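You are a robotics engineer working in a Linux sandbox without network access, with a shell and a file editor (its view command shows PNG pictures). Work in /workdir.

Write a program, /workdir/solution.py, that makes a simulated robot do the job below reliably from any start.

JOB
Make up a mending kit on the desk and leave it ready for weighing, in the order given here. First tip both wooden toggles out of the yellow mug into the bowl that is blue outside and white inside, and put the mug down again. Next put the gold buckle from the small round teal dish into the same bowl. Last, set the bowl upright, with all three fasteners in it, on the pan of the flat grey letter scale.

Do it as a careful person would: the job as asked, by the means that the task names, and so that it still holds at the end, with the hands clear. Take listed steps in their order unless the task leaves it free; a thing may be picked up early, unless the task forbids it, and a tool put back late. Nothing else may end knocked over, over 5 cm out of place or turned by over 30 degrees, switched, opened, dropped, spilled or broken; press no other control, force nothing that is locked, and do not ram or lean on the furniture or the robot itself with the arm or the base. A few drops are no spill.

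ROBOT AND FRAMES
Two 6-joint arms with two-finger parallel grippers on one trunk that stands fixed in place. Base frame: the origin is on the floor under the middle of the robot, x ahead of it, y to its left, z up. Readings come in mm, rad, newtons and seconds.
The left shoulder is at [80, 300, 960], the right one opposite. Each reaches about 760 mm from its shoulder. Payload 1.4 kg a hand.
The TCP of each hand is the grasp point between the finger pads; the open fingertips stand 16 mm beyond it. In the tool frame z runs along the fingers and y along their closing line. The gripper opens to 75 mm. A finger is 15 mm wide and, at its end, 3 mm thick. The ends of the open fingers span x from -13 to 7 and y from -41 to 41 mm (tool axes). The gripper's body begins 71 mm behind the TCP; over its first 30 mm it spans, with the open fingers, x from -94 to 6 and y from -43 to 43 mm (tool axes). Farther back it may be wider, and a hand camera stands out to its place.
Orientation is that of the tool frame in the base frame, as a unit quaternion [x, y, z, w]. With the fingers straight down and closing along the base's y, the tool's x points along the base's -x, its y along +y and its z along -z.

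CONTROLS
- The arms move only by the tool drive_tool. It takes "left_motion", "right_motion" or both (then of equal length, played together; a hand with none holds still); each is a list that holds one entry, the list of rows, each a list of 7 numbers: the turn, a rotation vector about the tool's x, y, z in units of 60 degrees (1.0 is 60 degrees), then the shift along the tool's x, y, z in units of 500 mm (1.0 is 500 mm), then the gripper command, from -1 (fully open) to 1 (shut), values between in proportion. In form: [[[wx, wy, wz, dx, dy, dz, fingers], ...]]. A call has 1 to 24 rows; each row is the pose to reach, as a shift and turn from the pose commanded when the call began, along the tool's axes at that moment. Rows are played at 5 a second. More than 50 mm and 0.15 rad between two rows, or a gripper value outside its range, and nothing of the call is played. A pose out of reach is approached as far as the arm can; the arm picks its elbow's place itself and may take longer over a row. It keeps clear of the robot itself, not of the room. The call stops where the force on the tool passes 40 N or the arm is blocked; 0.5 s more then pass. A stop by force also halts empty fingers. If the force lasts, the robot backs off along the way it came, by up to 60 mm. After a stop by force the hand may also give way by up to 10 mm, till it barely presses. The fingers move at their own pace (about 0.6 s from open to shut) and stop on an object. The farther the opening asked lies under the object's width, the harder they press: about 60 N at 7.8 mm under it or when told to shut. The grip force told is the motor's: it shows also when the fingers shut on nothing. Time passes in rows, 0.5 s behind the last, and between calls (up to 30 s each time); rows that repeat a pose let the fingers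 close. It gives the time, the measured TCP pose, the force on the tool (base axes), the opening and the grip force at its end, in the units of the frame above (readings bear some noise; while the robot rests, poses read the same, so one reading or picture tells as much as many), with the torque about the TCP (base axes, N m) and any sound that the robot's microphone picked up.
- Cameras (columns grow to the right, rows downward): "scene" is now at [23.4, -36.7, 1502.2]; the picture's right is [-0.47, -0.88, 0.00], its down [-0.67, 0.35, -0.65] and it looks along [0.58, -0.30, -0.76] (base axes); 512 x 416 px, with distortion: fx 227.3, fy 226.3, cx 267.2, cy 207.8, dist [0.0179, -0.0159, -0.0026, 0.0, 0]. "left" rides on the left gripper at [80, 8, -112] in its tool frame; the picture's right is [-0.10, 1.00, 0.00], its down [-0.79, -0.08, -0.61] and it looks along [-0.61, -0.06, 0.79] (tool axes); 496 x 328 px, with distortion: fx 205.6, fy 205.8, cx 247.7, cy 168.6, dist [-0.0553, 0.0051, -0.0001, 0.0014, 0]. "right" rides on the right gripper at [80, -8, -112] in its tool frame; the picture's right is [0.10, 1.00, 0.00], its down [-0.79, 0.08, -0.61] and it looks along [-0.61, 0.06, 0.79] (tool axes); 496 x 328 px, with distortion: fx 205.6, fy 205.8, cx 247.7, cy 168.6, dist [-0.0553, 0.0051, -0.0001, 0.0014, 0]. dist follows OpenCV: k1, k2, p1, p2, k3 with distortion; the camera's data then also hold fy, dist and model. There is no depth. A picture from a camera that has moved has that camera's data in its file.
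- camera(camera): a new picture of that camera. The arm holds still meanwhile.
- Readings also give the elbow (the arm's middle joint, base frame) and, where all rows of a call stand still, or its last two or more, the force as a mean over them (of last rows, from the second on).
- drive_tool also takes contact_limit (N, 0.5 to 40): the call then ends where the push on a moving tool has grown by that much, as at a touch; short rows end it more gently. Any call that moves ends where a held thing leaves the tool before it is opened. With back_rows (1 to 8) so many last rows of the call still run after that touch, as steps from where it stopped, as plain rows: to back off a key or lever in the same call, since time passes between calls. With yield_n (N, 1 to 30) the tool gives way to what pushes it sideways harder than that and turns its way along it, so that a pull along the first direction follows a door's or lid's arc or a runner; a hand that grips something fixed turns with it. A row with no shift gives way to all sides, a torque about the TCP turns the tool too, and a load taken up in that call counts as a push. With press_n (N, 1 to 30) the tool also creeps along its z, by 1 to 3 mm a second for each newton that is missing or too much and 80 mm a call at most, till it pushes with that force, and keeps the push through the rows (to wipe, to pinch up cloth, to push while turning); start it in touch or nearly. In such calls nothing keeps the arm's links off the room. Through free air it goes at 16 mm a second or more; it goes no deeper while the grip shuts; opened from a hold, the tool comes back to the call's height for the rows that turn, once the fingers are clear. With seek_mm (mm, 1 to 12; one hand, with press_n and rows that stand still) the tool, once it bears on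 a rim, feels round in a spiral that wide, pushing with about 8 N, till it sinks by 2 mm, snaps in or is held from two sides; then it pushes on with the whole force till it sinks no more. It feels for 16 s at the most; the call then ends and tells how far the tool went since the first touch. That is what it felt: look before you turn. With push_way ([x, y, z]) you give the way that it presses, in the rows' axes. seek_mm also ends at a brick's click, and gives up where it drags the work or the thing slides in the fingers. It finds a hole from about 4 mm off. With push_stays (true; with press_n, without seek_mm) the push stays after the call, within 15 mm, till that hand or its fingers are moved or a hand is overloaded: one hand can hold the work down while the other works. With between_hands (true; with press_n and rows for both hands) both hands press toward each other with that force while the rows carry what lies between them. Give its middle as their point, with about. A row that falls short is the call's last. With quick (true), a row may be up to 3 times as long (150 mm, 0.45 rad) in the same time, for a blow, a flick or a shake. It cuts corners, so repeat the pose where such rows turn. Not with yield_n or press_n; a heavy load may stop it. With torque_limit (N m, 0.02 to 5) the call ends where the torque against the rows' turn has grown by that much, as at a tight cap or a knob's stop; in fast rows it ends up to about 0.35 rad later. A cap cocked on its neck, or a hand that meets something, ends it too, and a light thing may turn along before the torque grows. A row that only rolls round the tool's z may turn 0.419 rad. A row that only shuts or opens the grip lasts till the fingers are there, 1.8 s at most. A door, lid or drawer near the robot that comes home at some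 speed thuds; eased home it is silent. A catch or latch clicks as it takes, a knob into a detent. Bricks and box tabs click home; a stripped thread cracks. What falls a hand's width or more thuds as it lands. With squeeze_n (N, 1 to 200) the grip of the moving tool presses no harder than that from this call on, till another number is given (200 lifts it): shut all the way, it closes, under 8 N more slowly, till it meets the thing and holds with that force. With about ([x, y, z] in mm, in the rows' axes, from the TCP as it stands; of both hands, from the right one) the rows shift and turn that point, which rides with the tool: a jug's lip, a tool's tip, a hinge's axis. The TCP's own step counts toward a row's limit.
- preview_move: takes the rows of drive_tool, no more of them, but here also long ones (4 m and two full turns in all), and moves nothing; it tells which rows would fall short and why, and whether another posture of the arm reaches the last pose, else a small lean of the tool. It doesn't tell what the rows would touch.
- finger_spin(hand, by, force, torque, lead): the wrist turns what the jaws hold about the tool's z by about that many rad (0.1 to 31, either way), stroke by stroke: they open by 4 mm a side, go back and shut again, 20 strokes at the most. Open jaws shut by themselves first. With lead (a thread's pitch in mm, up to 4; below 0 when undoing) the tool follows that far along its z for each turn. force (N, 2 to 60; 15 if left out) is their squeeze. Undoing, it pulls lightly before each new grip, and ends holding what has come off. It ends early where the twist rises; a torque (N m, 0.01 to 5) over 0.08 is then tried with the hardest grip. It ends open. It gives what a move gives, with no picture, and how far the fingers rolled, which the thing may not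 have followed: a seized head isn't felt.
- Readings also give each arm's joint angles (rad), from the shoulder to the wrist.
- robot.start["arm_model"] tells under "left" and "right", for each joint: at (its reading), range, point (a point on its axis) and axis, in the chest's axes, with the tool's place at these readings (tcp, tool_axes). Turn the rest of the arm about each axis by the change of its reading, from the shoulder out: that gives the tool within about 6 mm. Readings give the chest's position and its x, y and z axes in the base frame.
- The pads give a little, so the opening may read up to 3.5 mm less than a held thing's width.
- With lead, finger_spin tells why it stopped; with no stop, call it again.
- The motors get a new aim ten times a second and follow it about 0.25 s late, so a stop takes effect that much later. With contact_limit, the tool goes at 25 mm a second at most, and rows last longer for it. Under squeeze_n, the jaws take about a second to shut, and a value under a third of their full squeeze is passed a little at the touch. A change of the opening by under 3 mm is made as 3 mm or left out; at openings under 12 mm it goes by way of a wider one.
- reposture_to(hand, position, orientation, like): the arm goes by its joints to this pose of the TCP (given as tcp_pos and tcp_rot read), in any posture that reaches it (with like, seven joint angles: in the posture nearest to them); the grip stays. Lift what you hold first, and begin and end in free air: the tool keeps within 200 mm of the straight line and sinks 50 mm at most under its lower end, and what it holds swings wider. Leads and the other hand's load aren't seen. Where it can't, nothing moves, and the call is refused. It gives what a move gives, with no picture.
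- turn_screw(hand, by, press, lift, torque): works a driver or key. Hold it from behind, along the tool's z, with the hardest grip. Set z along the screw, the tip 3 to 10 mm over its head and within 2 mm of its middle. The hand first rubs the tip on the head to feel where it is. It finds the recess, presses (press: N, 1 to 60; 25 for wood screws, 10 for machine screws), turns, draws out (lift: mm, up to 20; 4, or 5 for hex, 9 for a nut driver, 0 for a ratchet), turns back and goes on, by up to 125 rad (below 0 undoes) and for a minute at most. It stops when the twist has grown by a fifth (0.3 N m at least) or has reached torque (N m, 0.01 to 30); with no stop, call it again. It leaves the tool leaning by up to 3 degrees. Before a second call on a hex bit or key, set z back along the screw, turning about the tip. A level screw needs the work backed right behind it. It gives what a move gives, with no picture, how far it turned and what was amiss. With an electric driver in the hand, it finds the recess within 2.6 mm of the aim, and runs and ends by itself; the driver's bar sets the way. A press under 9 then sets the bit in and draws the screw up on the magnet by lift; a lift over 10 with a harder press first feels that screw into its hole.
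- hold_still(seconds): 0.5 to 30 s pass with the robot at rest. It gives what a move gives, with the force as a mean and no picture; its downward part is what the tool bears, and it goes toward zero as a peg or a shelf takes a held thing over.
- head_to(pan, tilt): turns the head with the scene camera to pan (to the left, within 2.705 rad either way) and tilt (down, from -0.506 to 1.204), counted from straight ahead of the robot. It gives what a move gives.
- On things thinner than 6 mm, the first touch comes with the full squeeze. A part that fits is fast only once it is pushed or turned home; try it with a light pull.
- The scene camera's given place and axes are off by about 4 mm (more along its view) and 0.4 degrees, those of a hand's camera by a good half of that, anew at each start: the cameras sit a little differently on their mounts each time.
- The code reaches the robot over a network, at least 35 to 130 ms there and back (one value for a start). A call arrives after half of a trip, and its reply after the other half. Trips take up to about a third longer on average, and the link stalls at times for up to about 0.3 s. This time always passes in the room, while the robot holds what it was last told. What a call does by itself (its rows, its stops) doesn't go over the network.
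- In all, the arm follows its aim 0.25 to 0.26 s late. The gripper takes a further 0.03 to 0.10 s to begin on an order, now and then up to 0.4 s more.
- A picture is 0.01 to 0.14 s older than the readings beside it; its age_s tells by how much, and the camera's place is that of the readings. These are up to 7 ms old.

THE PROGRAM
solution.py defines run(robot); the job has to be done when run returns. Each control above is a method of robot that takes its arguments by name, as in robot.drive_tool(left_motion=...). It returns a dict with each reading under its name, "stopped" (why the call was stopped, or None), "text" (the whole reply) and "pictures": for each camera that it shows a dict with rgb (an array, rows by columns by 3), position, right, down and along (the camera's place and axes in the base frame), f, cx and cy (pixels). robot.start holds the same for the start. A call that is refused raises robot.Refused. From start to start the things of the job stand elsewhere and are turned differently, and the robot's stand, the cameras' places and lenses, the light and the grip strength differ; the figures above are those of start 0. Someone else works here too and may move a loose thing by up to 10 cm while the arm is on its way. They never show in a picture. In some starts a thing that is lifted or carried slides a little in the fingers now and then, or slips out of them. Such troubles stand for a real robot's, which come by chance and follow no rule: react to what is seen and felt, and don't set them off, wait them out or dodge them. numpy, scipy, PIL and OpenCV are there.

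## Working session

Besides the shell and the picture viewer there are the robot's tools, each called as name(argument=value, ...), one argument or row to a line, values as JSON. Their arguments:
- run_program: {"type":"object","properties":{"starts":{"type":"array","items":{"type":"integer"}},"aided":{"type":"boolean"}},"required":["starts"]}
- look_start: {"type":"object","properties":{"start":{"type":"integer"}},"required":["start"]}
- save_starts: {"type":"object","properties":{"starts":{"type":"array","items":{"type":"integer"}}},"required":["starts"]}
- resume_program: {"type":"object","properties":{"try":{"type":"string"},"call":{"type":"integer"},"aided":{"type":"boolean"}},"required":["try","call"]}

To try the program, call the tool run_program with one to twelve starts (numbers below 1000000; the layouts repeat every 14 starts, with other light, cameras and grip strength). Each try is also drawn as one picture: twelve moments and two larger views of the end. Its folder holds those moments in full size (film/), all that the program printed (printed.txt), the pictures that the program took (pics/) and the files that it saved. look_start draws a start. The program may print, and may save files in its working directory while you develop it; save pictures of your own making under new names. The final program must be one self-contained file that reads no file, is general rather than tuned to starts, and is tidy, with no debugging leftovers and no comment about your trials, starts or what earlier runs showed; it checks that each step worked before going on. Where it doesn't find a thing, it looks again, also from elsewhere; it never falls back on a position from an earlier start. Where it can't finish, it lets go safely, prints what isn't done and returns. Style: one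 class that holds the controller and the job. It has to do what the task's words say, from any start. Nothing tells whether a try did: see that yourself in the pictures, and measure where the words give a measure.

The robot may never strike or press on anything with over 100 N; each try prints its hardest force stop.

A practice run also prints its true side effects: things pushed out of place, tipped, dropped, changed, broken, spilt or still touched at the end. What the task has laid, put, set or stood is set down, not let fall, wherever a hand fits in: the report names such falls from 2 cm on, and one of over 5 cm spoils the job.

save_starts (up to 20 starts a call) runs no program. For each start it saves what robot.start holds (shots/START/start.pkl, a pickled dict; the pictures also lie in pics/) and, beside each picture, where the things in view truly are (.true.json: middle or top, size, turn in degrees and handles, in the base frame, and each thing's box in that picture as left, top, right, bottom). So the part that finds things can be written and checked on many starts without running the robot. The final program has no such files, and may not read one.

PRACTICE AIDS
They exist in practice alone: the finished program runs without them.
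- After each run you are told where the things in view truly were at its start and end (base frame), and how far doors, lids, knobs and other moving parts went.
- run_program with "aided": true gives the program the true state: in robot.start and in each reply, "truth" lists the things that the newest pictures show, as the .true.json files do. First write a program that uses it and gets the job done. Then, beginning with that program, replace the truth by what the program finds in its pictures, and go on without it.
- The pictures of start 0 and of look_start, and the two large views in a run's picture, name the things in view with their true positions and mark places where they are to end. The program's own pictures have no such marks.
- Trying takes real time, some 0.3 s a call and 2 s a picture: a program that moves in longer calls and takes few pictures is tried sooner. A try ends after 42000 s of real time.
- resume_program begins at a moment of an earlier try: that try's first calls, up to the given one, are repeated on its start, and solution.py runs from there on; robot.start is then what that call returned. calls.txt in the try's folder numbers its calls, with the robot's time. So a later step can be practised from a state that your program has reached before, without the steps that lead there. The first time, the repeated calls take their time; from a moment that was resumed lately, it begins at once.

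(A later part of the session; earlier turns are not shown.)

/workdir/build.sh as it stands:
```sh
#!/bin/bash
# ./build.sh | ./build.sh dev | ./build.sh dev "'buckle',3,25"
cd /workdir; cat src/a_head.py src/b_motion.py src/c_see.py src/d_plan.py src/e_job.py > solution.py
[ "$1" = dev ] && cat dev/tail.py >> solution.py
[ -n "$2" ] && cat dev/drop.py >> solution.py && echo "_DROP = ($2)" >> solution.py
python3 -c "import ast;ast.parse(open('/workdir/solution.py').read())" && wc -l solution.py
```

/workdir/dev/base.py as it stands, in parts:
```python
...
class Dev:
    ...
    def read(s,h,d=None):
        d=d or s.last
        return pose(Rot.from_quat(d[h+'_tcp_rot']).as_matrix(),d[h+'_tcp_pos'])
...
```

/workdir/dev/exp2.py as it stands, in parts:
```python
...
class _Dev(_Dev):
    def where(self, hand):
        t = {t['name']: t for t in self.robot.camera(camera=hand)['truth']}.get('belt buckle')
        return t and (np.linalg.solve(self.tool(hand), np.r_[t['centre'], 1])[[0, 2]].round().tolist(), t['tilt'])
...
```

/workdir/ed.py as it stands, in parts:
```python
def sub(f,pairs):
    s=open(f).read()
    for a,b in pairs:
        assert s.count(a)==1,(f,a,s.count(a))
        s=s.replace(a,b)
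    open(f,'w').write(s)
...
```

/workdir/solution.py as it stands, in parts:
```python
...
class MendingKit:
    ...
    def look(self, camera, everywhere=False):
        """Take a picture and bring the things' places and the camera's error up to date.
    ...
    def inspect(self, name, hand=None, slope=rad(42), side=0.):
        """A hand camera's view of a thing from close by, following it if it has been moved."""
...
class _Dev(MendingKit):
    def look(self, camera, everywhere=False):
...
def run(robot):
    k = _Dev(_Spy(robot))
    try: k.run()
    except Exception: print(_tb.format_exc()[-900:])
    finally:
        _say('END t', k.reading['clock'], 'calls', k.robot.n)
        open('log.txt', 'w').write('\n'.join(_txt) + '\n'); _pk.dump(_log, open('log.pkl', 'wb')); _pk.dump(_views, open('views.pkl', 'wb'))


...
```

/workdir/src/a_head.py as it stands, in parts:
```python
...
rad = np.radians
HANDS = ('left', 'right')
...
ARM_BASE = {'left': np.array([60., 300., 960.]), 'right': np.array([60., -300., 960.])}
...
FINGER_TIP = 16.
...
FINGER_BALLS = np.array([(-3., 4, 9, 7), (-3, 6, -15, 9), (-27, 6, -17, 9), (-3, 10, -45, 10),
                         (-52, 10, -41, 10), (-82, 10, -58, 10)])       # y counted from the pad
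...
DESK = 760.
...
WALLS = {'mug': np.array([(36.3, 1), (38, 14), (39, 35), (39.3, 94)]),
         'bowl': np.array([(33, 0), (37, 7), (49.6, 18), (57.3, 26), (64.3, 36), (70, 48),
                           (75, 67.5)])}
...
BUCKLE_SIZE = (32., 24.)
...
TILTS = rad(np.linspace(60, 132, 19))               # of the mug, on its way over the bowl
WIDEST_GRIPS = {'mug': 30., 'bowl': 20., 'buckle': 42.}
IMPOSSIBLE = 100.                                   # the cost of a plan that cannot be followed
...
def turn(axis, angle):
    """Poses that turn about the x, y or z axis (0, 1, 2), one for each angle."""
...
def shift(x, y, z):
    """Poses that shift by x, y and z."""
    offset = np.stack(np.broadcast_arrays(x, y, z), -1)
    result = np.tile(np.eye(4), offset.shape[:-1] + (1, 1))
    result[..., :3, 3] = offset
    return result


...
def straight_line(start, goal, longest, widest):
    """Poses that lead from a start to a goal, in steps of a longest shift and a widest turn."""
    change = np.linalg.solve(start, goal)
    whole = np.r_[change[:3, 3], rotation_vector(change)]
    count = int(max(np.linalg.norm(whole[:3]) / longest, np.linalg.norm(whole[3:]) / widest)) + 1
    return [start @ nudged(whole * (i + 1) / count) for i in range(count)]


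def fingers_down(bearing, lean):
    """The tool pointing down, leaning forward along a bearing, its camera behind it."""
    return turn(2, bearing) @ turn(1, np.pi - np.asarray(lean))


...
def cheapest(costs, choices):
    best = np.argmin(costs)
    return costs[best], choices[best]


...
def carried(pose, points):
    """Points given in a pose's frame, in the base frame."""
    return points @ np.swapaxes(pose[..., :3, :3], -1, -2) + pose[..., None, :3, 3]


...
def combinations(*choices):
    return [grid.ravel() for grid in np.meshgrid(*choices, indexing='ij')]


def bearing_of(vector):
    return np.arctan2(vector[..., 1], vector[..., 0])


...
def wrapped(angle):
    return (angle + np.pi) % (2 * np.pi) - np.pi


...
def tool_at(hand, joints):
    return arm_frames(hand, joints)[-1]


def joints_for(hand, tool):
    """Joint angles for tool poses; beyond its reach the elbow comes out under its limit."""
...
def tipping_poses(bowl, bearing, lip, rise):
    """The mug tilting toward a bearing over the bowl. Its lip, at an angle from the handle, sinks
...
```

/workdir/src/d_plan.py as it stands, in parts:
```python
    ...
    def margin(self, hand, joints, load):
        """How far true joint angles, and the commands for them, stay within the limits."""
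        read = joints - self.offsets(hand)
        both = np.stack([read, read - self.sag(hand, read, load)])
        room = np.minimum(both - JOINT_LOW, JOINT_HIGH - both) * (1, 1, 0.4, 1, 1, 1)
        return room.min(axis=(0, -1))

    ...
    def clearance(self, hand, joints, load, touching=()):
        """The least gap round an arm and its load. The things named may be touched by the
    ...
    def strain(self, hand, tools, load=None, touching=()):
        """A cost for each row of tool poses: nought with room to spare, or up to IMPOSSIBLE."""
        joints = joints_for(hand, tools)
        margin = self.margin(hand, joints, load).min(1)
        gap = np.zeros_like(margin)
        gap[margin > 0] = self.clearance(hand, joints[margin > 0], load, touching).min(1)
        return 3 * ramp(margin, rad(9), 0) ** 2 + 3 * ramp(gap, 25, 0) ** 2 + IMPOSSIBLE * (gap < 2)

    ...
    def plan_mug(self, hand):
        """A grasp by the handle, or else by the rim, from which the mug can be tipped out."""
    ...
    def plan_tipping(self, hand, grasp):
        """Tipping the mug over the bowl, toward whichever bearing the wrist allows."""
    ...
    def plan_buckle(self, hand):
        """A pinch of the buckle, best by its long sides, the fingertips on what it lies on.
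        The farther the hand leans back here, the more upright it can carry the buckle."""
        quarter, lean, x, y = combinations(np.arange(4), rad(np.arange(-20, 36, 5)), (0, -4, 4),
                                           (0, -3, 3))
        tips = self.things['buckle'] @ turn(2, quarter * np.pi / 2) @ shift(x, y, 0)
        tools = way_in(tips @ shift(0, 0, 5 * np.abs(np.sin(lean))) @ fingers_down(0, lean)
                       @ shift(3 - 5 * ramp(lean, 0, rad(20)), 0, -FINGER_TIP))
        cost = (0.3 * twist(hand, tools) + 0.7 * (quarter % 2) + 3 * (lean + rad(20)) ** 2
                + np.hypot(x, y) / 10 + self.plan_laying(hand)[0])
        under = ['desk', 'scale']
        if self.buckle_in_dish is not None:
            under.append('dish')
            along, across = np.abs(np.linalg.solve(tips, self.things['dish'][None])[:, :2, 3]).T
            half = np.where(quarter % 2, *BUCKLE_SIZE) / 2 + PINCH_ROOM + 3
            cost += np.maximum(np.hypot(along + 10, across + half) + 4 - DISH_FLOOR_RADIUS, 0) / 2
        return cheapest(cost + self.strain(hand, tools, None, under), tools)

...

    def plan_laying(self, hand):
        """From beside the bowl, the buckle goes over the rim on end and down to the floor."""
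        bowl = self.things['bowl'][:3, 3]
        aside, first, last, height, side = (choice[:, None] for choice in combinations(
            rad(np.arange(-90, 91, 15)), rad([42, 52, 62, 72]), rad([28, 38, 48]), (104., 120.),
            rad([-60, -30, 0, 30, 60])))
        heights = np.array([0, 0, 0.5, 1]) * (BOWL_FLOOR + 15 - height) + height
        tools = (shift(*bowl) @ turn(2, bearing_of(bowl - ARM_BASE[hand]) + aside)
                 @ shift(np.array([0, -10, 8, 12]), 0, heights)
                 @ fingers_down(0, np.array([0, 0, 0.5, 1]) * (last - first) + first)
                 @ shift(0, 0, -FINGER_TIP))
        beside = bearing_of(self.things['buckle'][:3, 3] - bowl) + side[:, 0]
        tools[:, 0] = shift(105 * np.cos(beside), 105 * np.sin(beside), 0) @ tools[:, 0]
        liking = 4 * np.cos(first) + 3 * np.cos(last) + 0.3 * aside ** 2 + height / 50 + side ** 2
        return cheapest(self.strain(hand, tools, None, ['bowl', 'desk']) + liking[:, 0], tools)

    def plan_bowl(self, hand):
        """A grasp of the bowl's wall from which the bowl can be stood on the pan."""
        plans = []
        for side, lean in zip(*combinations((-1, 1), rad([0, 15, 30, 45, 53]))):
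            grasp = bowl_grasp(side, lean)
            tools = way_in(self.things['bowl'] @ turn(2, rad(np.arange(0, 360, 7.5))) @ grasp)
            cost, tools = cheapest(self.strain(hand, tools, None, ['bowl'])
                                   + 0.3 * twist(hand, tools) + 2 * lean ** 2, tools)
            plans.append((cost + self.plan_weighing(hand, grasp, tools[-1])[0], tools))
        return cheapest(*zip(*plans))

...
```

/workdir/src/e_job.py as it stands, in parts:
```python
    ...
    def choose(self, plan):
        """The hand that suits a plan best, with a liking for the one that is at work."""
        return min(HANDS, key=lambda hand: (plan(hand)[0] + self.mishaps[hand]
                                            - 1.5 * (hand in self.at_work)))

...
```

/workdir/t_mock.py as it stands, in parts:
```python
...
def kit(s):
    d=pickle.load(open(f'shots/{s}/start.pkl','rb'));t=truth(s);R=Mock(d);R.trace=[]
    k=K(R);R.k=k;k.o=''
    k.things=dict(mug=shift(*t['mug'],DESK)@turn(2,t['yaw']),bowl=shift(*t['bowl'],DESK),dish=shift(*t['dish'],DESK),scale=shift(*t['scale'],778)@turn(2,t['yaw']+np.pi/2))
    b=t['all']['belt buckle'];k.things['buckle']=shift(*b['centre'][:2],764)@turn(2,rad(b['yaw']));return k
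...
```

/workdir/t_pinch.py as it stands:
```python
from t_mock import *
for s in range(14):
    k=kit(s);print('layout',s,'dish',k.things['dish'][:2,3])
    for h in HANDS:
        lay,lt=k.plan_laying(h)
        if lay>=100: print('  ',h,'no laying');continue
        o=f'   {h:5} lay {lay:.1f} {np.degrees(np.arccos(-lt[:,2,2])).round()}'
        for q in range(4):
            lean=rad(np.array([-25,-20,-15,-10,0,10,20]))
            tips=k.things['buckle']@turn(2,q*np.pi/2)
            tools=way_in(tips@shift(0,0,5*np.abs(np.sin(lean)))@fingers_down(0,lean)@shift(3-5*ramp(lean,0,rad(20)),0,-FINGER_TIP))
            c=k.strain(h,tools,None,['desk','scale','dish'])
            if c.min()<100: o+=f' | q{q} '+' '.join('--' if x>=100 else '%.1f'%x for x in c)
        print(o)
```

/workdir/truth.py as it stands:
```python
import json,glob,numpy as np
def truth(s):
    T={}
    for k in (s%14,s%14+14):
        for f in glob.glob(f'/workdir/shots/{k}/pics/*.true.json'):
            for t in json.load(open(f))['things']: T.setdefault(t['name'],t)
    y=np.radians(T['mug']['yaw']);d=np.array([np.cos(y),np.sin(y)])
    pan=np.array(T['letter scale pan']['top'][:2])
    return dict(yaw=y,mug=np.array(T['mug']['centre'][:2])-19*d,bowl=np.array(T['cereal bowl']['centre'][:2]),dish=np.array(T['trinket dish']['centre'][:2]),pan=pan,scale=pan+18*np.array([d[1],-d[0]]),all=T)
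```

```bash
cd /workdir && cp -r src src_ctx8a && cat ed.py && python3 - <<'EOF'
from ed import *
old=open('src/d_plan.py').read()
a=old.index("    def plan_laying(self, hand):"); b=old.index("    def plan_bowl(self, hand):")
new='''    def plan_laying(self, hand):
        """From beside the bowl, the buckle goes over the rim on end and down to the floor."""
        bowl = self.things['bowl'][:3, 3]
        aside, side, first, less, last = (choice[:, None] for choice in combinations(
            rad(np.arange(-90, 91, 15)), rad(np.arange(-60, 61, 20)), rad([42, 52, 62, 70]),
            rad([10, 18]), rad([28, 38])))
        out, ahead, heights = np.array(LAYING).T
        side_bearing = bearing_of(self.things['buckle'][:3, 3] - bowl) + side
        leans = np.hstack([first, first - less / 3, first - less, last])
        tools = (shift(out * np.cos(side_bearing), out * np.sin(side_bearing), heights)
                 @ shift(*bowl) @ turn(2, bearing_of(bowl - ARM_BASE[hand]) + aside)
                 @ shift(ahead, 0, 0) @ fingers_down(0, leans) @ shift(0, 0, -FINGER_TIP))
        liking = 2 * np.cos(leans).sum(1) + (0.3 * aside ** 2 + side ** 2)[:, 0]
        return cheapest(self.strain(hand, tools, None, ['bowl', 'desk']) + liking, tools)

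'''
open('src/d_plan.py','w').write(old[:a]+new+old[b:])
sub('src/d_plan.py',[("0.7 * (quarter % 2) + 3 * (lean + rad(20)) ** 2","0.4 * (quarter % 2) + 6 * (lean + rad(20))")])
sub('src/a_head.py',[("WIDEST_GRIPS =","LAYING = ((108, 0, 102), (66, 0, 96), (22, 8, 62), (0, 12, 22))     # out, ahead, up from the bowl\nWIDEST_GRIPS =")])
EOF
cat >> t_pinch.py <<'EOF'
EOF
cat > t_rim.py <<'EOF'
from t_mock import *
for s in range(14):
    k=kit(s);k.at_work={'right'} if s not in(4,) else {'left'}
    h=k.choose(k.plan_buckle);c,t=k.plan_buckle(h);g=np.linalg.solve(k.things['buckle'],t[-1])
    lay,lt=k.plan_laying(h);P=[lt[0]]
    for x in lt[1:]:P+=straight_line(P[-1],x,3,1)
    P=np.array(P);half=np.abs(g[:2,1])@BUCKLE_SIZE/2
    f=FINGER_BALLS+(0,half,0,0);f=np.vstack([f,(f[0]+f[1])/2,(f[1]+f[3])/2]);f=np.vstack([f,f*(1,-1,1,1)])
    bk=carried(np.linalg.inv(g),np.array([(x,y,2) for x in(-16,16) for y in(-12,12)],float))
    prof=np.array([np.interp(np.linspace(0,6,60),range(7),WALLS['bowl'][:,i]) for i in(0,1)]).T
    def gap(pts,r):
        w=carried(np.linalg.inv(k.things['bowl'])@P,pts);rz=np.stack([np.hypot(w[...,0],w[...,1]),w[...,2]],-1)
        return (np.linalg.norm(rz[...,None,:]-prof[35:],axis=-1).min(-1)-r).min()
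    print(s,h,'cost %.1f'%(c-lay),'lean %.0f'%np.degrees(np.arcsin(-t[-1][2,0])),'width',round(2*half),'lay %.1f'%lay,np.degrees(np.arccos(-lt[:,2,2])).round(),'gaps finger %.0f buckle %.0f body %.0f'%(gap(f[:,:3],f[:,3]),gap(bk,2),k.clearance(h,joints_for(h,P),None,['bowl','desk']).min()))
EOF
python3 t_rim.py; python3 t_mock.py | cut -c1-330
```

```text
def sub(f,pairs):
    s=open(f).read()
    for a,b in pairs:
        assert s.count(a)==1,(f,a,s.count(a))
        s=s.replace(a,b)
    open(f,'w').write(s)
def between(f,a,b):
    s=open(f).read();i=s.index(a);return s[i:s.index(b,i)]
0 right cost 0.7 lean -20 width 32 lay 4.5 [70. 64. 52. 38.] gaps finger 15 buckle 10 body 20
1 right cost 0.9 lean -20 width 32 lay 4.5 [70. 64. 52. 38.] gaps finger 14 buckle 9 body 20
2 left cost 0.3 lean -20 width 24 lay 4.6 [70. 64. 52. 38.] gaps finger 21 buckle 14 body 20
3 left cost 0.9 lean -20 width 32 lay 4.5 [70. 64. 52. 38.] gaps finger 15 buckle 10 body 20
4 left cost 0.3 lean -20 width 24 lay 4.7 [70. 64. 52. 38.] gaps finger 18 buckle 10 body 20
5 right cost 1.8 lean -10 width 32 lay 4.5 [70. 64. 52. 38.] gaps finger 14 buckle 10 body 20
6 left cost 0.8 lean -20 width 32 lay 4.5 [70. 64. 52. 38.] gaps finger 14 buckle 10 body 20
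7 left cost 0.3 lean -20 width 24 lay 4.6 [70. 64. 52. 38.] gaps finger 20 buckle 13 body 20
8 right cost 0.9 lean -20 width 32 lay 4.5 [70. 64. 52. 38.] gaps finger 14 buckle 9 body 20
9 right cost 0.8 lean -20 width 32 lay 4.5 [70. 64. 52. 38.] gaps finger 14 buckle 10 body 20
10 left cost 0.7 lean -15 width 24 lay 4.5 [70. 64. 52. 38.] gaps finger 18 buckle 10 body 20
11 right cost 1.5 lean -15 width 32 lay 4.5 [70. 64. 52. 38.] gaps finger 14 buckle 9 body 20
12 left cost 0.4 lean -20 width 24 lay 4.5 [70. 64. 52. 38.] gaps finger 21 buckle 14 body 20
13 left cost 0.8 lean -20 width 32 lay 4.5 [70. 64. 52. 38.] gaps finger 14 buckle 10 body 20
The mending kit stands on the scale.
0  [22,25] [28,24] mug:right [16,21,z109] {tip cost 1.7 lipz 60 way 88} [13,21,z108] [21,23] [24,22] [37,18] buckle:right (grasp -20 up 5 [55.] z77 lay [70. 64. 52. 38.]) [22,15,z76] [21,10,z101] [21,19] [33,21] [35,20] bowl:right [14,7,z36] [45,12] 89 457 1.5s
The mending kit stands on the scale.
1  [22,18] [24,18] mug:right [11,21,z125] {tip cost 2.1 lipz 60 way 291} [12,20,z124] [17,16] [27,16] [26,14] buckle:right (grasp -20 up 4 [55.] z78 lay [70. 64. 52. 38.]) [23,16,z77] [26,13,z108] [19,16] [34,16] [25,12] bowl:right [12,7,z66] [43,13] 96 489 1.4s
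The mending kit stands on the scale.
2  [22,21] [25,21] mug:right [10,15,z101] {tip cost 2.8 lipz 60 way 112} [13,15,z101] [17,19] [33,15] [38,15] buckle:left (grasp -20 up 5 [55.] z77 lay [70. 64. 52. 38.]) [22,16,z74] [21,11,z101] [20,7] [34,7] [27,20] bowl:left [13,5,z35] [35,9] 96 503 1.7s
The mending kit stands on the scale.
3  [21,27] [25,15] mug:right [15,3,z120] {tip cost 2.8 lipz 60 way 328} [20,1,z127] [16,11] [36,11] [32,17] buckle:left (grasp -20 up 4 [55.] z78 lay [70. 64. 52. 38.]) [23,18,z76] [24,17,z105] [26,9] [31,9] [25,20] bowl:right [13,5,z36] [35,12] 89 503 1.3s
The mending kit stands on the scale.
4  [22,6] [23,8] mug:left [13,12,z112] {tip cost 5.1 lipz 128 way 238} [17,15,z112] [26,19] [25,8] [40,8] buckle:left (grasp -20 up 5 [55.] z76 lay [70. 64. 52. 38.]) [20,10,z71] [22,9,z102] [19,19] [34,19] [26,17] bowl:left [17,13,z39] [26,11] 93 513 2.2s
The mending kit stands on the scale.
5  [22,16] [26,16] mug:right [16,10,z109] {tip cost 2.0 lipz 60 way 92} [13,10,z106] [21,18] [24,18] [23,15] buckle:right (grasp -10 up 4 [45.] z65 lay [70. 64. 52. 38.]) [22,17,z65] [26,11,z109] [19,18] [34,18] [25,11] bowl:right [13,9,z36] [21,5] 93 462 1.3s
The mending kit stands on the scale.
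6  [50,7] [26,7] mug:left [16,9,z105] {tip cost 2.4 lipz 60 way 91} [12,9,z105] [20,10] [22,10] [35,9] buckle:left (grasp -20 up 4 [55.] z78 lay [70. 64. 52. 38.]) [23,12,z76] [26,15,z108] [18,10] [19,10] [25,22] bowl:right [12,5,z82] [24,6] 100 500 1.6s
The mending kit stands on the scale.
7  [59,8] [32,8] mug:right [16,11,z110] {tip cost 2.6 lipz 60 way 118} [12,11,z100] [20,11] [35,11] [38,15] buckle:left (grasp -20 up 5 [65.] z89 lay [70. 64. 52. 38.]) [17,11,z93] [20,10,z101] [18,13] [33,13] [27,21] bowl:left [14,6,z36] [35,10] 101 508 1.4s
The mending kit stands on the scale.
8  [22,19] [25,19] mug:right [9,14,z101] {tip cost 2.6 lipz 60 way 54} [13,14,z106] [17,16] [28,16] [32,16] buckle:right (grasp -20 up 4 [55.] z78 lay [70. 64. 52. 38.]) [23,17,z77] [26,12,z108] [19,16] [34,16] [25,13] bowl:right [13,8,z72] [20,4] 94 474 1.4s
The mending kit stands on the scale.
9  [21,7] [23,7] mug:right [16,12,z109] {tip cost 2.0 lipz 60 way 68} [12,11,z105] [17,12] [25,12] [32,10] buckle:right (grasp -20 up 4 [55.] z78 lay [70. 64. 52. 38.]) [24,12,z77] [25,14,z106] [18,12] [31,12] [28,13] bowl:left [13,5,z60] [35,9] 95 486 1.3s
The mending kit stands on the scale.
10  [25,22] [27,6] mug:right [10,11,z120] {tip cost 2.3 lipz 60 way 308} [13,8,z125] [18,6] [21,13] [40,7] buckle:left (grasp -15 up 4 [55.] z77 lay [70. 64. 52. 38.]) [23,15,z76] [22,9,z102] [19,6] [20,6] [25,9] bowl:right [16,9,z44] [43,10] 94 538 1.7s
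The mending kit stands on the scale.
11  [22,20] [27,20] mug:right [16,22,z109] {tip cost 2.1 lipz 60 way 98} [13,22,z108] [20,20] [24,20] [18,17] buckle:right (grasp -15 up 4 [55.] z78 lay [70. 64. 52. 38.]) [22,18,z77] [25,10,z107] [19,20] [34,20] [27,14] bowl:right [13,7,z37] [35,11] 85 439 1.4s
The mending kit stands on the scale.
12  [59,8] [32,8] mug:right [16,12,z109] {tip cost 3.3 lipz 77 way 52} [12,12,z110] [16,6] [36,6] [37,17] buckle:left (grasp -20 up 4 [55.] z77 lay [70. 64. 52. 38.]) [22,14,z74] [22,14,z105] [23,7] [35,7] [26,14] bowl:left [14,7,z37] [43,13] 95 468 1.7s
The mending kit stands on the scale.
13  [45,13] [29,13] mug:left [15,14,z105] {tip cost 2.1 lipz 60 way 117} [12,14,z100] [17,9] [25,9] [34,19] buckle:left (grasp -20 up 4 [55.] z77 lay [70. 64. 52. 38.]) [23,21,z76] [23,12,z103] [20,9] [18,9] [29,17] bowl:right [16,13,z61] [43,9] 99 514 1.8s
```

```bash
cd /workdir && python3 - <<'EOF'
from ed import *
sub('src/a_head.py',[("((108, 0, 102), (66, 0, 96), (22, 8, 62), (0, 12, 22))     #","((108, 0, 104), (64, 0, 102), (20, 8, 62), (0, 12, 22))    #")])
EOF
cat > dev/stop.py <<'EOF'


class _Dev(_Dev):
    def let_go(self):
        super().let_go()
        self.look('scene', True)
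        print([(t['name'], t['centre'], t['tilt']) for t in self.robot.truth if t['name'] in ('mug', 'cereal bowl', 'wooden toggle')])
        try: self.inspect('bowl', slope=rad(62))
        finally:
            print([(t['name'], t['centre'], t['tilt']) for t in self.robot.truth if t['name'] in ('wooden toggle',)])
            raise SystemExit
EOF
./build.sh dev "'mug',13,34" && sed -i 's/except Exception: print(_tb/except SystemExit: pass\n    except Exception: print(_tb/' solution.py && cat dev/stop.py >> solution.py
```

```text
1563 solution.py
```

run_program(
  starts=[172,173,174,175,176,177,178],
  aided=true,
)

```text
start 172: the program ran to its end; ended at 55 s after 39 calls; force stops 0; side effects: none; picture: runs/032_start172/film.png
truly, at the start (base frame, mm): mug middle [669.0, 262.0, 807.0], turned -89.0 degrees; cereal bowl middle [490.0, 250.0, 794.0], turned 135.0 degrees; belt buckle middle [268.0, 271.0, 766.0], turned -89.0 degrees; letter scale pan top [581.0, 488.0, 778.0], turned -89.0 degrees; trinket dish middle [268.0, 271.0, 771.0], turned -89.0 degrees; stitch selector middle [97.0, 483.0, 965.0], turned to 0.0 degrees (shut 0.0, open 70.0); handwheel middle [164.0, 559.0, 975.0], turned to -0.0 degrees (shut 0.0, open 360.0); letter scale tare button middle [479.0, 431.0, 779.0], slid to -0.0 (shut 0.0, open 2.0); winder spindle middle [92.0, 557.0, 1033.0], turned to 0.0 degrees (shut 0.0, open 360.0); sewing machine middle [-43.0, 554.0, 926.0], turned 1.0 degrees; letter scale middle [564.0, 488.0, 769.0], turned -89.0 degrees; stapler middle [399.0, 684.0, 776.0], turned -79.0 degrees; stapler arm middle [399.0, 683.0, 801.0], turned to -0.0 degrees (shut 0.0, open 9.0)
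truly, at the end (base frame, mm): mug middle [715.0, -34.0, 47.0], turned -17.0 degrees; cereal bowl middle [489.0, 250.0, 794.0], turned 135.0 degrees; belt buckle middle [268.0, 271.0, 766.0], turned -89.0 degrees; letter scale pan top [581.0, 488.0, 778.0], turned -89.0 degrees; letter scale tare button middle [479.0, 431.0, 779.0], slid to -0.0 (shut 0.0, open 2.0); trinket dish middle [268.0, 271.0, 771.0], turned -89.0 degrees; letter scale middle [564.0, 488.0, 769.0], turned -89.0 degrees; charger contact 1 middle [790.0, 527.0, 790.0], slid to -0.0 (shut 0.0, open 4.0); battery charger middle [823.0, 499.0, 776.0], turned 1.0 degrees; charger contact 2 middle [812.0, 528.0, 790.0], slid to -0.0 (shut 0.0, open 4.0); stapler middle [399.0, 684.0, 776.0], turned -79.0 degrees
truly, parts that move: stitch selector turns from 0 (shut) to 70 (open) degrees: 0 at the start, 0 to 0 on the way, 0 at the end; handwheel turns from 0 (shut) to 360 (open) degrees: -0 at the start, -0 to -0 on the way, -0 at the end; letter scale tare button slides from 0 (shut) to 2 (open) mm: -0 at the start, -0 to -0 on the way, -0 at the end; winder spindle turns from 0 (shut) to 360 (open) degrees: 0 at the start, 0 to 0 on the way, 0 at the end; stapler arm turns from 0 (shut) to 9 (open) degrees: -0 at the start, -0 to -0 on the way, -0 at the end; charger contact 1 slides from 0 (shut) to 4 (open) mm: -0 at the start, -0 to -0 on the way, -0 at the end; charger contact 2 slides from 0 (shut) to 4 (open) mm: -0 at the start, -0 to -0 on the way, -0 at the end; charger contact 3 slides from 0 (shut) to 4 (open) mm: -0 at the start, -0 to -0 on the way, -0 at the end
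DROP mug row 19 [598. 183. 859.] tilt 35
Trouble: the left arm stopped: out of reach, approached as far as the arm can: row 1 (row 1: the arm can't take that pose from this posture; short by 0.0 mm and 0.052 rad)
[('mug', [715.0, -34.0, 47.0], 0), ('cereal bowl', [489.0, 250.0, 794.0], 0)]
[]

start 173: the program ran to its end; ended at 45 s after 34 calls; force stops 0; side effects: none; picture: runs/032_start173/film.png
truly, at the start (base frame, mm): mug middle [622.0, -290.0, 807.0], turned -140.0 degrees; cereal bowl middle [472.0, -142.0, 794.0], turned -95.0 degrees; belt buckle middle [379.0, 28.0, 766.0], turned -140.0 degrees; letter scale pan top [744.0, -81.0, 778.0], turned -140.0 degrees; sewing speed dial middle [436.0, 294.0, 875.0], turned to 0.0 degrees (shut 0.0, open 70.0); empty bobbin middle [357.0, 310.0, 766.0], turned -140.0 degrees; thread spool middle [412.0, 252.0, 787.0], turned -97.0 degrees; stitch selector middle [436.0, 294.0, 965.0], turned to 0.0 degrees (shut 0.0, open 70.0); sewing machine switch middle [446.0, 261.0, 795.0], turned to -0.0 degrees (shut 0.0, open 20.0); sewing machine middle [405.0, 448.0, 926.0], turned -50.0 degrees; handwheel middle [538.0, 289.0, 975.0], turned to -0.0 degrees (shut 0.0, open 360.0); trinket dish middle [379.0, 28.0, 771.0], turned -140.0 degrees; winder spindle middle [491.0, 344.0, 1033.0], turned to 0.0 degrees (shut 0.0, open 360.0); bobbin cover middle [263.0, 505.0, 830.0], slid to 0.0 (shut 0.0, open 28.0); wound bobbin middle [271.0, 512.0, 822.0], turned -140.0 degrees; letter scale tare button middle [635.0, -37.0, 779.0], slid to -0.0 (shut 0.0, open 2.0)
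truly, at the end (base frame, mm): mug middle [557.0, 53.0, 807.0], turned 107.0 degrees; cereal bowl middle [476.0, -146.0, 794.0], turned -109.0 degrees; belt buckle middle [379.0, 28.0, 766.0], turned -140.0 degrees; letter scale pan top [744.0, -81.0, 778.0], turned -140.0 degrees; sewing speed dial middle [436.0, 294.0, 875.0], turned to 0.0 degrees (shut 0.0, open 70.0); empty bobbin middle [357.0, 310.0, 766.0], turned -140.0 degrees; thread spool middle [412.0, 252.0, 787.0], turned -97.0 degrees; stitch selector middle [436.0, 294.0, 965.0], turned to 0.0 degrees (shut 0.0, open 70.0); sewing machine switch middle [446.0, 261.0, 795.0], turned to -0.0 degrees (shut 0.0, open 20.0); letter scale tare button middle [635.0, -37.0, 779.0], slid to -0.0 (shut 0.0, open 2.0); sewing machine middle [405.0, 448.0, 926.0], turned -50.0 degrees; trinket dish middle [379.0, 28.0, 771.0], turned -140.0 degrees; handwheel middle [538.0, 289.0, 975.0], turned to -0.0 degrees (shut 0.0, open 360.0); winder spindle middle [491.0, 344.0, 1033.0], turned to 0.0 degrees (shut 0.0, open 360.0); bobbin cover middle [263.0, 505.0, 830.0], slid to 0.0 (shut 0.0, open 28.0); wound bobbin middle [271.0, 512.0, 822.0], turned -140.0 degrees
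truly, parts that move: sewing speed dial turns from 0 (shut) to 70 (open) degrees: 0 at the start, 0 to 0 on the way, 0 at the end; stitch selector turns from 0 (shut) to 70 (open) degrees: 0 at the start, 0 to 0 on the way, 0 at the end; sewing machine switch turns from 0 (shut) to 20 (open) degrees: -0 at the start, -0 to -0 on the way, -0 at the end; handwheel turns from 0 (shut) to 360 (open) degrees: -0 at the start, -0 to -0 on the way, -0 at the end; winder spindle turns from 0 (shut) to 360 (open) degrees: 0 at the start, 0 to 0 on the way, 0 at the end; bobbin cover slides from 0 (shut) to 28 (open) mm: 0 at the start, 0 to 0 on the way, 0 at the end; letter scale tare button slides from 0 (shut) to 2 (open) mm: -0 at the start, -0 to -0 on the way, -0 at the end; needle bar slides from 0 (shut) to 22 (open) mm: 0.3 at the start, 0.3 to 0.3 on the way, 0.3 at the end
DROP mug row 32 [511. -56. 883.] tilt 65
Trouble: test drop
[('mug', [557.0, 53.0, 807.0], 0), ('cereal bowl', [476.0, -146.0, 794.0], 0)]
[]

start 174: the program ran to its end; ended at 43 s after 30 calls; force stops 0; side effects: none; picture: runs/032_start174/film.png
truly, at the start (base frame, mm): mug middle [507.0, -137.0, 807.0], turned 179.0 degrees; cereal bowl middle [488.0, 23.0, 794.0], turned -25.0 degrees; belt buckle middle [533.0, 262.0, 766.0], turned 179.0 degrees; letter scale pan top [736.0, -60.0, 778.0], turned 179.0 degrees; trinket dish middle [533.0, 262.0, 771.0], turned 179.0 degrees; ink pad middle [516.0, -518.0, 766.0], turned -91.0 degrees; rubber stamp middle [596.0, -519.0, 794.0], turned -91.0 degrees; flat battery middle [699.0, -397.0, 766.0], turned -178.0 degrees; thread spool middle [706.0, 408.0, 787.0], turned -139.0 degrees; flat battery middle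 [698.0, -425.0, 766.0], turned 174.0 degrees; battery charger middle [736.0, -302.0, 776.0], turned -91.0 degrees; sewing machine switch middle [738.0, 393.0, 795.0], turned to -0.0 degrees (shut 0.0, open 20.0); charger contact 3 middle [765.0, -314.0, 790.0], slid to -0.0 (shut 0.0, open 4.0); charger contact 2 middle [766.0, -292.0, 790.0], slid to -0.0 (shut 0.0, open 4.0); charger contact 4 middle [765.0, -336.0, 790.0], slid to -0.0 (shut 0.0, open 4.0); charger contact 1 middle [766.0, -270.0, 790.0], slid to -0.0 (shut 0.0, open 4.0)
truly, at the end (base frame, mm): mug middle [471.0, -132.0, 807.0], turned -155.0 degrees; cereal bowl middle [488.0, 23.0, 794.0], turned -25.0 degrees; belt buckle middle [533.0, 262.0, 766.0], turned 179.0 degrees; letter scale pan top [736.0, -60.0, 778.0], turned 179.0 degrees; trinket dish middle [533.0, 262.0, 771.0], turned 179.0 degrees; letter scale middle [737.0, -42.0, 769.0], turned 179.0 degrees; thread spool middle [706.0, 408.0, 787.0], turned -139.0 degrees; sewing machine switch middle [738.0, 393.0, 795.0], turned to -0.0 degrees (shut 0.0, open 20.0); sewing speed dial middle [752.0, 424.0, 875.0], turned to 0.0 degrees (shut 0.0, open 70.0); charger contact 1 middle [766.0, -270.0, 790.0], slid to -0.0 (shut 0.0, open 4.0); stitch selector middle [752.0, 424.0, 965.0], turned to 0.0 degrees (shut 0.0, open 70.0); battery charger middle [736.0, -302.0, 776.0], turned -91.0 degrees; charger contact 2 middle [766.0, -292.0, 790.0], slid to -0.0 (shut 0.0, open 4.0); charger contact 4 middle [765.0, -336.0, 790.0], slid to -0.0 (shut 0.0, open 4.0)
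truly, parts that move: sewing machine switch turns from 0 (shut) to 20 (open) degrees: -0 at the start, -0 to -0 on the way, -0 at the end; charger contact 3 slides from 0 (shut) to 4 (open) mm: -0 at the start, -0 to -0 on the way, -0 at the end; charger contact 2 slides from 0 (shut) to 4 (open) mm: -0 at the start, -0 to -0 on the way, -0 at the end; charger contact 4 slides from 0 (shut) to 4 (open) mm: -0 at the start, -0 to -0 on the way, -0 at the end; charger contact 1 slides from 0 (shut) to 4 (open) mm: -0 at the start, -0 to -0 on the way, -0 at the end; letter scale tare button slides from 0 (shut) to 2 (open) mm: -0 at the start, -0 to -0 on the way, -0 at the end; sewing speed dial turns from 0 (shut) to 70 (open) degrees: 0 at the start, 0 to 0 on the way, 0 at the end; stitch selector turns from 0 (shut) to 70 (open) degrees: 0 at the start, 0 to 0 on the way, 0 at the end
DROP mug row 15 [ 504. -119.  833.] tilt 26
Trouble: test drop
[('mug', [471.0, -132.0, 807.0], 0), ('cereal bowl', [488.0, 23.0, 794.0], 0)]
[]

start 175: the program ran to its end; ended at 52 s after 38 calls; force stops 0; side effects: mug tipped; picture: runs/032_start175/film.png
truly, at the start (base frame, mm): mug middle [656.0, -133.0, 807.0], turned -129.0 degrees; cereal bowl middle [461.0, 7.0, 794.0], turned -136.0 degrees; belt buckle middle [355.0, 131.0, 766.0], turned -129.0 degrees; letter scale pan top [735.0, 96.0, 778.0], turned -129.0 degrees; sewing speed dial middle [360.0, 403.0, 875.0], turned to 0.0 degrees (shut 0.0, open 70.0); sewing machine switch middle [376.0, 372.0, 795.0], turned to -0.0 degrees (shut 0.0, open 20.0); thread spool middle [345.0, 357.0, 787.0], turned -86.0 degrees; stitch selector middle [360.0, 403.0, 965.0], turned to 0.0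 degrees (shut 0.0, open 70.0); handwheel middle [460.0, 418.0, 975.0], turned to -0.0 degrees (shut 0.0, open 360.0); empty bobbin middle [279.0, 403.0, 766.0], turned -129.0 degrees; trinket dish middle [355.0, 131.0, 771.0], turned -129.0 degrees; sewing machine middle [299.0, 548.0, 926.0], turned -39.0 degrees; letter scale tare button middle [619.0, 118.0, 779.0], slid to -0.0 (shut 0.0, open 2.0); stapler middle [721.0, 363.0, 776.0], turned -119.0 degrees; stapler arm middle [720.0, 362.0, 801.0], turned to -0.0 degrees (shut 0.0, open 9.0); letter scale middle [721.0, 107.0, 769.0], turned -129.0 degrees
truly, at the end (base frame, mm): mug middle [679.0, -156.0, 791.0], turned -106.0 degrees; cereal bowl middle [461.0, 8.0, 794.0], turned -136.0 degrees; belt buckle middle [355.0, 131.0, 766.0], turned -129.0 degrees; letter scale pan top [735.0, 96.0, 778.0], turned -129.0 degrees; trinket dish middle [355.0, 131.0, 771.0], turned -129.0 degrees; letter scale tare button middle [619.0, 118.0, 779.0], slid to -0.0 (shut 0.0, open 2.0); letter scale middle [721.0, 107.0, 769.0], turned -129.0 degrees; sewing speed dial middle [360.0, 403.0, 875.0], turned to 0.0 degrees (shut 0.0, open 70.0); stitch selector middle [360.0, 403.0, 965.0], turned to 0.0 degrees (shut 0.0, open 70.0); handwheel middle [460.0, 418.0, 975.0], turned to -0.0 degrees (shut 0.0, open 360.0); stapler middle [721.0, 363.0, 776.0], turned -119.0 degrees; stapler arm middle [720.0, 362.0, 801.0], turned to -0.0 degrees (shut 0.0, open 9.0)
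truly, parts that move: sewing speed dial turns from 0 (shut) to 70 (open) degrees: 0 at the start, 0 to 0 on the way, 0 at the end; sewing machine switch turns from 0 (shut) to 20 (open) degrees: -0 at the start, -0 to -0 on the way, -0 at the end; stitch selector turns from 0 (shut) to 70 (open) degrees: 0 at the start, 0 to 0 on the way, 0 at the end; handwheel turns from 0 (shut) to 360 (open) degrees: -0 at the start, -0 to -0 on the way, -0 at the end; letter scale tare button slides from 0 (shut) to 2 (open) mm: -0 at the start, -0 to -0 on the way, -0 at the end; stapler arm turns from 0 (shut) to 9 (open) degrees: -0 at the start, -0 to -0 on the way, -0 at the end; charger contact 1 slides from 0 (shut) to 4 (open) mm: -0 at the start, -0 to -0 on the way, -0 at the end
DROP mug row 30 [550. -72. 865.] tilt 60
Trouble: test drop
[('mug', [679.0, -156.0, 791.0], 89), ('cereal bowl', [461.0, 8.0, 794.0], 0)]
[]

start 176: the simulator could not run this start; take another

start 177: the program ran to its end; ended at 51 s after 41 calls; force stops 0; side effects: cereal bowl tipped; cereal bowl is still touched; picture: runs/032_start177/film.png
truly, at the start (base frame, mm): mug middle [646.0, -177.0, 807.0], turned -128.0 degrees; cereal bowl middle [514.0, -92.0, 794.0], turned 26.0 degrees; belt buckle middle [343.0, 85.0, 766.0], turned -128.0 degrees; letter scale pan top [722.0, 53.0, 778.0], turned -128.0 degrees; handwheel middle [445.0, 373.0, 975.0], turned to -0.0 degrees (shut 0.0, open 360.0); sewing machine switch middle [361.0, 327.0, 795.0], turned to -0.0 degrees (shut 0.0, open 20.0); sewing speed dial middle [344.0, 357.0, 875.0], turned to 0.0 degrees (shut 0.0, open 70.0); thread spool middle [330.0, 311.0, 787.0], turned -85.0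 degrees; stapler arm middle [706.0, 319.0, 801.0], turned to -0.0 degrees (shut 0.0, open 9.0); stapler middle [706.0, 320.0, 776.0], turned -118.0 degrees; sewing machine cord middle [573.0, 521.0, 775.0]; empty bobbin middle [264.0, 357.0, 766.0], turned -128.0 degrees; letter scale tare button middle [607.0, 74.0, 779.0], slid to -0.0 (shut 0.0, open 2.0); sewing machine middle [282.0, 501.0, 926.0], turned -38.0 degrees; trinket dish middle [343.0, 85.0, 771.0], turned -128.0 degrees; sewing machine plug middle [665.0, 592.0, 870.0], turned -38.0 degrees
truly, at the end (base frame, mm): mug middle [561.0, -55.0, 817.0], turned -174.0 degrees; cereal bowl middle [544.0, -72.0, 808.0], turned 16.0 degrees; belt buckle middle [343.0, 85.0, 766.0], turned -128.0 degrees; letter scale pan top [722.0, 53.0, 778.0], turned -128.0 degrees; handwheel middle [445.0, 373.0, 975.0], turned to -0.0 degrees (shut 0.0, open 360.0); sewing machine switch middle [361.0, 327.0, 795.0], turned to -0.0 degrees (shut 0.0, open 20.0); sewing speed dial middle [344.0, 357.0, 875.0], turned to 0.0 degrees (shut 0.0, open 70.0); thread spool middle [330.0, 311.0, 787.0], turned -85.0 degrees; stapler arm middle [706.0, 319.0, 801.0], turned to -0.0 degrees (shut 0.0, open 9.0); stapler middle [706.0, 320.0, 776.0], turned -118.0 degrees; letter scale tare button middle [607.0, 74.0, 779.0], slid to -0.0 (shut 0.0, open 2.0); trinket dish middle [343.0, 85.0, 771.0], turned -128.0 degrees; sewing machine cord middle [573.0, 521.0, 775.0]; empty bobbin middle [264.0, 357.0, 766.0], turned -128.0 degrees; sewing machine middle [282.0, 501.0, 926.0], turned -38.0 degrees; letter scale middle [708.0, 64.0, 769.0], turned -128.0 degrees
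truly, parts that move: handwheel turns from 0 (shut) to 360 (open) degrees: -0 at the start, -0 to -0 on the way, -0 at the end; sewing machine switch turns from 0 (shut) to 20 (open) degrees: -0 at the start, -0 to -0 on the way, -0 at the end; sewing speed dial turns from 0 (shut) to 70 (open) degrees: 0 at the start, 0 to 0 on the way, 0 at the end; stapler arm turns from 0 (shut) to 9 (open) degrees: -0 at the start, -0 to -0 on the way, -0 at the end; letter scale tare button slides from 0 (shut) to 2 (open) mm: -0 at the start, -0 to -0 on the way, -0 at the end; stitch selector turns from 0 (shut) to 70 (open) degrees: 0 at the start, 0 to 0 on the way, 0 at the end
DROP mug row 22 [574. -50. 873.] tilt 43
Trouble: test drop
[('mug', [561.0, -55.0, 817.0], 20), ('cereal bowl', [544.0, -72.0, 808.0], 48)]
[]

start 178: the program ran to its end; ended at 38 s after 27 calls; force stops 0; side effects: mug tipped; picture: runs/032_start178/film.png
truly, at the start (base frame, mm): mug middle [437.0, -206.0, 807.0], turned -175.0 degrees; cereal bowl middle [433.0, -18.0, 794.0], turned -139.0 degrees; belt buckle middle [417.0, 194.0, 766.0], turned -175.0 degrees; letter scale pan top [656.0, -103.0, 778.0], turned -175.0 degrees; trinket dish middle [417.0, 194.0, 771.0], turned -175.0 degrees; thread spool middle [571.0, 359.0, 787.0], turned -132.0 degrees; sewing speed dial middle [615.0, 380.0, 875.0], turned to 0.0 degrees (shut 0.0, open 70.0); sewing machine switch middle [604.0, 347.0, 795.0], turned to -0.0 degrees (shut 0.0, open 20.0); stitch selector middle [615.0, 380.0, 965.0], turned to 0.0 degrees (shut 0.0, open 70.0); empty bobbin middle [559.0, 438.0, 766.0], turned -175.0 degrees; battery charger middle [684.0, -343.0, 776.0], turned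 -85.0 degrees; handwheel middle [696.0, 319.0, 975.0], turned to -0.0 degrees (shut 0.0, open 360.0); ink pad middle [491.0, -583.0, 766.0], turned -85.0 degrees; charger contact 1 middle [710.0, -308.0, 790.0], slid to -0.0 (shut 0.0, open 4.0); charger contact 2 middle [712.0, -329.0, 790.0], slid to -0.0 (shut 0.0, open 4.0); charger contact 3 middle [714.0, -351.0, 790.0], slid to -0.0 (shut 0.0, open 4.0)
truly, at the end (base frame, mm): mug middle [390.0, -133.0, 802.0], turned -147.0 degrees; cereal bowl middle [433.0, -15.0, 794.0], turned -140.0 degrees; wooden toggle middle [421.0, -134.0, 782.0], turned 122.0 degrees; belt buckle middle [417.0, 194.0, 766.0], turned -175.0 degrees; letter scale pan top [656.0, -103.0, 778.0], turned -175.0 degrees; letter scale tare button middle [591.0, -5.0, 779.0], slid to -0.0 (shut 0.0, open 2.0); trinket dish middle [417.0, 194.0, 771.0], turned -175.0 degrees; letter scale middle [654.0, -85.0, 769.0], turned -175.0 degrees; battery charger middle [684.0, -343.0, 776.0], turned -85.0 degrees; flat battery middle [658.0, -441.0, 766.0], turned -171.0 degrees; ink pad middle [491.0, -583.0, 766.0], turned -85.0 degrees; flat battery middle [661.0, -469.0, 766.0], turned -180.0 degrees; rubber stamp middle [571.0, -575.0, 794.0], turned -85.0 degrees; stapler middle [838.0, 93.0, 776.0], turned -165.0 degrees; stapler arm middle [837.0, 93.0, 801.0], turned to -0.0 degrees (shut 0.0, open 9.0); handwheel middle [696.0, 319.0, 975.0], turned to -0.0 degrees (shut 0.0, open 360.0)
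truly, parts that move: sewing speed dial turns from 0 (shut) to 70 (open) degrees: 0 at the start, 0 to 0 on the way, 0 at the end; sewing machine switch turns from 0 (shut) to 20 (open) degrees: -0 at the start, -0 to -0 on the way, -0 at the end; stitch selector turns from 0 (shut) to 70 (open) degrees: 0 at the start, 0 to 0 on the way, 0 at the end; handwheel turns from 0 (shut) to 360 (open) degrees: -0 at the start, -0 to -0 on the way, -0 at the end; charger contact 1 slides from 0 (shut) to 4 (open) mm: -0 at the start, -0 to -0 on the way, -0 at the end; charger contact 2 slides from 0 (shut) to 4 (open) mm: -0 at the start, -0 to -0 on the way, -0 at the end; charger contact 3 slides from 0 (shut) to 4 (open) mm: -0 at the start, -0 to -0 on the way, -0 at the end; letter scale tare button slides from 0 (shut) to 2 (open) mm: -0 at the start, -0 to -0 on the way, -0 at the end
DROP mug row 13 [ 458. -150.  842.] tilt 13
Trouble: test drop
[('mug', [390.0, -133.0, 802.0], 57), ('cereal bowl', [433.0, -15.0, 794.0], 0), ('wooden toggle', [421.0, -134.0, 782.0], 57)]
[('wooden toggle', [421.0, -134.0, 782.0], 57)]
```

```bash
cd /workdir; cat > t_up.py <<'EOF'
from t_mock import *
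def path(bowl,bearing,lip,tilts):
    f=tilts/rad(60)
    return shift(bowl[0,3],bowl[1,3],DESK+118-5*f)@turn(2,bearing)@shift(-88+63*f,0,0)@turn(1,tilts)@shift(-39,0,-95)@turn(2,-lip)
for s in range(14):
    k=kit(s);h=k.choose(k.plan_mug);c,t=k.plan_mug(h);g=np.linalg.solve(k.things['mug'],t[-1]);load='mug',np.linalg.inv(g)
    B=k.things['bowl'];M=k.things['mug']
    c,tools=k.plan_tipping(h,g);m=tools[0]@load[1];b0=bearing_of(m[:,2]);d=m[:3,:3].T@(0,0,-1);l0=bearing_of(d)
    tl=rad(np.arange(0,61,10.));T=path(B,b0,l0,tl)@g;q=joints_for(h,T)
    print(s,h,'cost %.1f'%c,'dist %.0f'%np.linalg.norm((M-B)[:2,3]),'round %.0f'%np.degrees(wrapped(b0-bearing_of((B-M)[:,3]))),'yaw %.0f'%np.degrees(wrapped(b0-l0-bearing_of(M[:,0]))),'lip %.0f'%np.degrees(l0),'margin',np.degrees(k.margin(h,q,load)),'gap',k.clearance(h,q,load,['bowl']))
EOF
python3 t_up.py
```

```text
0 right cost 1.7 dist 206 round -13 yaw 67 lip -165 margin [-31.  -9.   0.   6.  11.  16.  21.] gap [16. 19. 22. 28. 37. 48. 61.]
1 right cost 2.1 dist 181 round 142 yaw -97 lip 165 margin [-28. -21.  -2.   9.  14.  18.  22.] gap [-12.  14.   8.  13.  33.  48.  61.]
2 right cost 2.8 dist 239 round -1 yaw 85 lip -165 margin [-32. -25. -18.   2.   7.  12.  16.] gap [10. 12. 21. 28. 37. 48. 61.]
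3 right cost 2.8 dist 201 round -176 yaw -58 lip 165 margin [-27. -19. -13.  -8.  -4.  -4.   6.] gap [ 1. -2.  2. 12. 27. 42. 61.]
4 left cost 3.8 dist 181 round 50 yaw -91 lip 60 margin [-43. -34. -27. -21. -15.   2.   7.] gap [ 1.  1.  7. 18. 35. 48. 55.]
5 right cost 2.0 dist 213 round -10 yaw 75 lip -165 margin [-34. -27. -20.  -8.   2.   6.  10.] gap [ 6.  7. 15. 28. 37. 48. 61.]
6 left cost 2.4 dist 165 round -33 yaw 56 lip -165 margin [-28. -20. -14.  -9.  -5.   4.  11.] gap [ 3.  1.  6. 17. 32. 48. 61.]
7 right cost 2.6 dist 242 round -9 yaw 74 lip -165 margin [-28. -20. -14.  -9.  -5.   6.  12.] gap [ 3.  2.  7. 18. 34. 48. 61.]
8 right cost 2.6 dist 160 round -17 yaw 74 lip -165 margin [-32. -25. -18.  -6.   6.  10.  14.] gap [ 7.  7. 15. 28. 37. 48. 61.]
9 right cost 2.0 dist 160 round -24 yaw 63 lip -165 margin [-30. -22. -15. -10.  -6.   6.  13.] gap [ 2.  0.  5. 17. 33. 48. 61.]
10 right cost 2.3 dist 188 round -157 yaw -50 lip 165 margin [-27. -20. -14.   7.  14.  17.  20.] gap [10. 13. 21. 28. 37. 48. 61.]
11 right cost 2.1 dist 210 round -18 yaw 64 lip -165 margin [-30. -16.   2.   8.  13.  18.  22.] gap [14. 19. 22. 28. 37. 48. 61.]
12 right cost 3.3 dist 166 round -13 yaw 40 lip -150 margin [-4. -4. -4.  5.  9. 12. 13.] gap [12. 14. 21. 28. 37. 48. 61.]
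13 left cost 2.1 dist 242 round -7 yaw 68 lip -165 margin [-31. -23. -16. -11.   1.  10.  14.] gap [ 4.  3.  9. 21. 37. 48. 61.]
```

```bash
cd /workdir && cat > t_up.py <<'EOF'
from t_mock import *
for s in (1,3,4,10):
  for h in HANDS:
    k=kit(s);c,t=k.plan_mug(h)
    if c>=100: continue
    grasp=np.linalg.solve(k.things['mug'],t[-1]);self=k;hand=h
    B=k.things['bowl'];M=k.things['mug']
    bearing, lip, rise = combinations(rad(np.arange(0, 360, 10)), rad(np.arange(-30, 31, 15)),np.arange(0, 69, 17.))
    lip = wrapped(lip + bearing_of(grasp[:, 2]))
    ways = np.array([bearing, lip, rise])[..., None]
    tools = tipping_poses(self.things['bowl'], *ways) @ grasp
    load = 'mug', np.linalg.inv(grasp)
    joints = joints_for(hand, tools[:, ::3])
    standing = joints_for(hand, self.things['mug'] @ grasp)
    halfway = tool_at(hand, (joints[:, 0] + standing) / 2) @ load[1]
    st=self.strain(hand, tools[:, ::3], load, ['bowl']) + rise / 25+100*(np.abs(lip)<rad(60))
    rnd=np.degrees(wrapped(bearing-bearing_of((B-M)[:,3])))
    print(s,h,'cost %.1f'%c,'standing',np.degrees(standing))
    for lo in range(-180,180,60):
        m=np.where((rnd>=lo)&(rnd<lo+60))[0];i=m[st[m].argmin()]
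        if st[i]<100: print('   round %.0f strain %.1f effort %.1f half %.0f'%(rnd[i],st[i],.3*np.linalg.norm(joints[i,0]-standing),np.degrees(np.arccos(halfway[i,2,2]))),np.degrees(joints[i,0]))
EOF
python3 t_up.py
```

```text
1 right cost 2.4 standing [ -1.  37. 105.  -6. -32. -29.]
   round -18 strain 2.0 effort 0.6 half 34 [  21.   29.   79.   58.    4. -101.]
   round 142 strain 1.0 effort 0.8 half 45 [33. 28. 81. 58. -6. 95.]
3 right cost 2.9 standing [ 14.  24. 132. -27.   9.   7.]
   round -176 strain 1.7 effort 0.9 half 38 [ 38.  53.  39.  74.  -5. 100.]
   round 24 strain 1.9 effort 0.9 half 40 [ 28.  51.  42.  73.   6. -95.]
4 left cost 7.0 standing [ 7. 57. 65. 10. 28. 23.]
   round -90 strain 2.8 effort 0.8 half 52 [  -8.   29.   88.   61.    6. -108.]
   round 50 strain 3.1 effort 0.6 half 38 [ -9.  46.  59.  72.  -6. 111.]
10 left cost 8.2 standing [-54.  55.  70.   4. -23. -18.]
   round -27 strain 3.1 effort 0.6 half 39 [ -42.   43.   65.   70.    6. -112.]
   round 123 strain 3.2 effort 0.7 half 43 [-41.  53.  47.  67.  -5.  92.]
10 right cost 2.7 standing [ 20.   8. 156. -34.  11.   9.]
   round -157 strain 1.2 effort 0.8 half 36 [43. 32. 74. 60. -6. 95.]
   round 43 strain 2.0 effort 0.9 half 42 [  31.   33.   72.   60.    4. -101.]
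```

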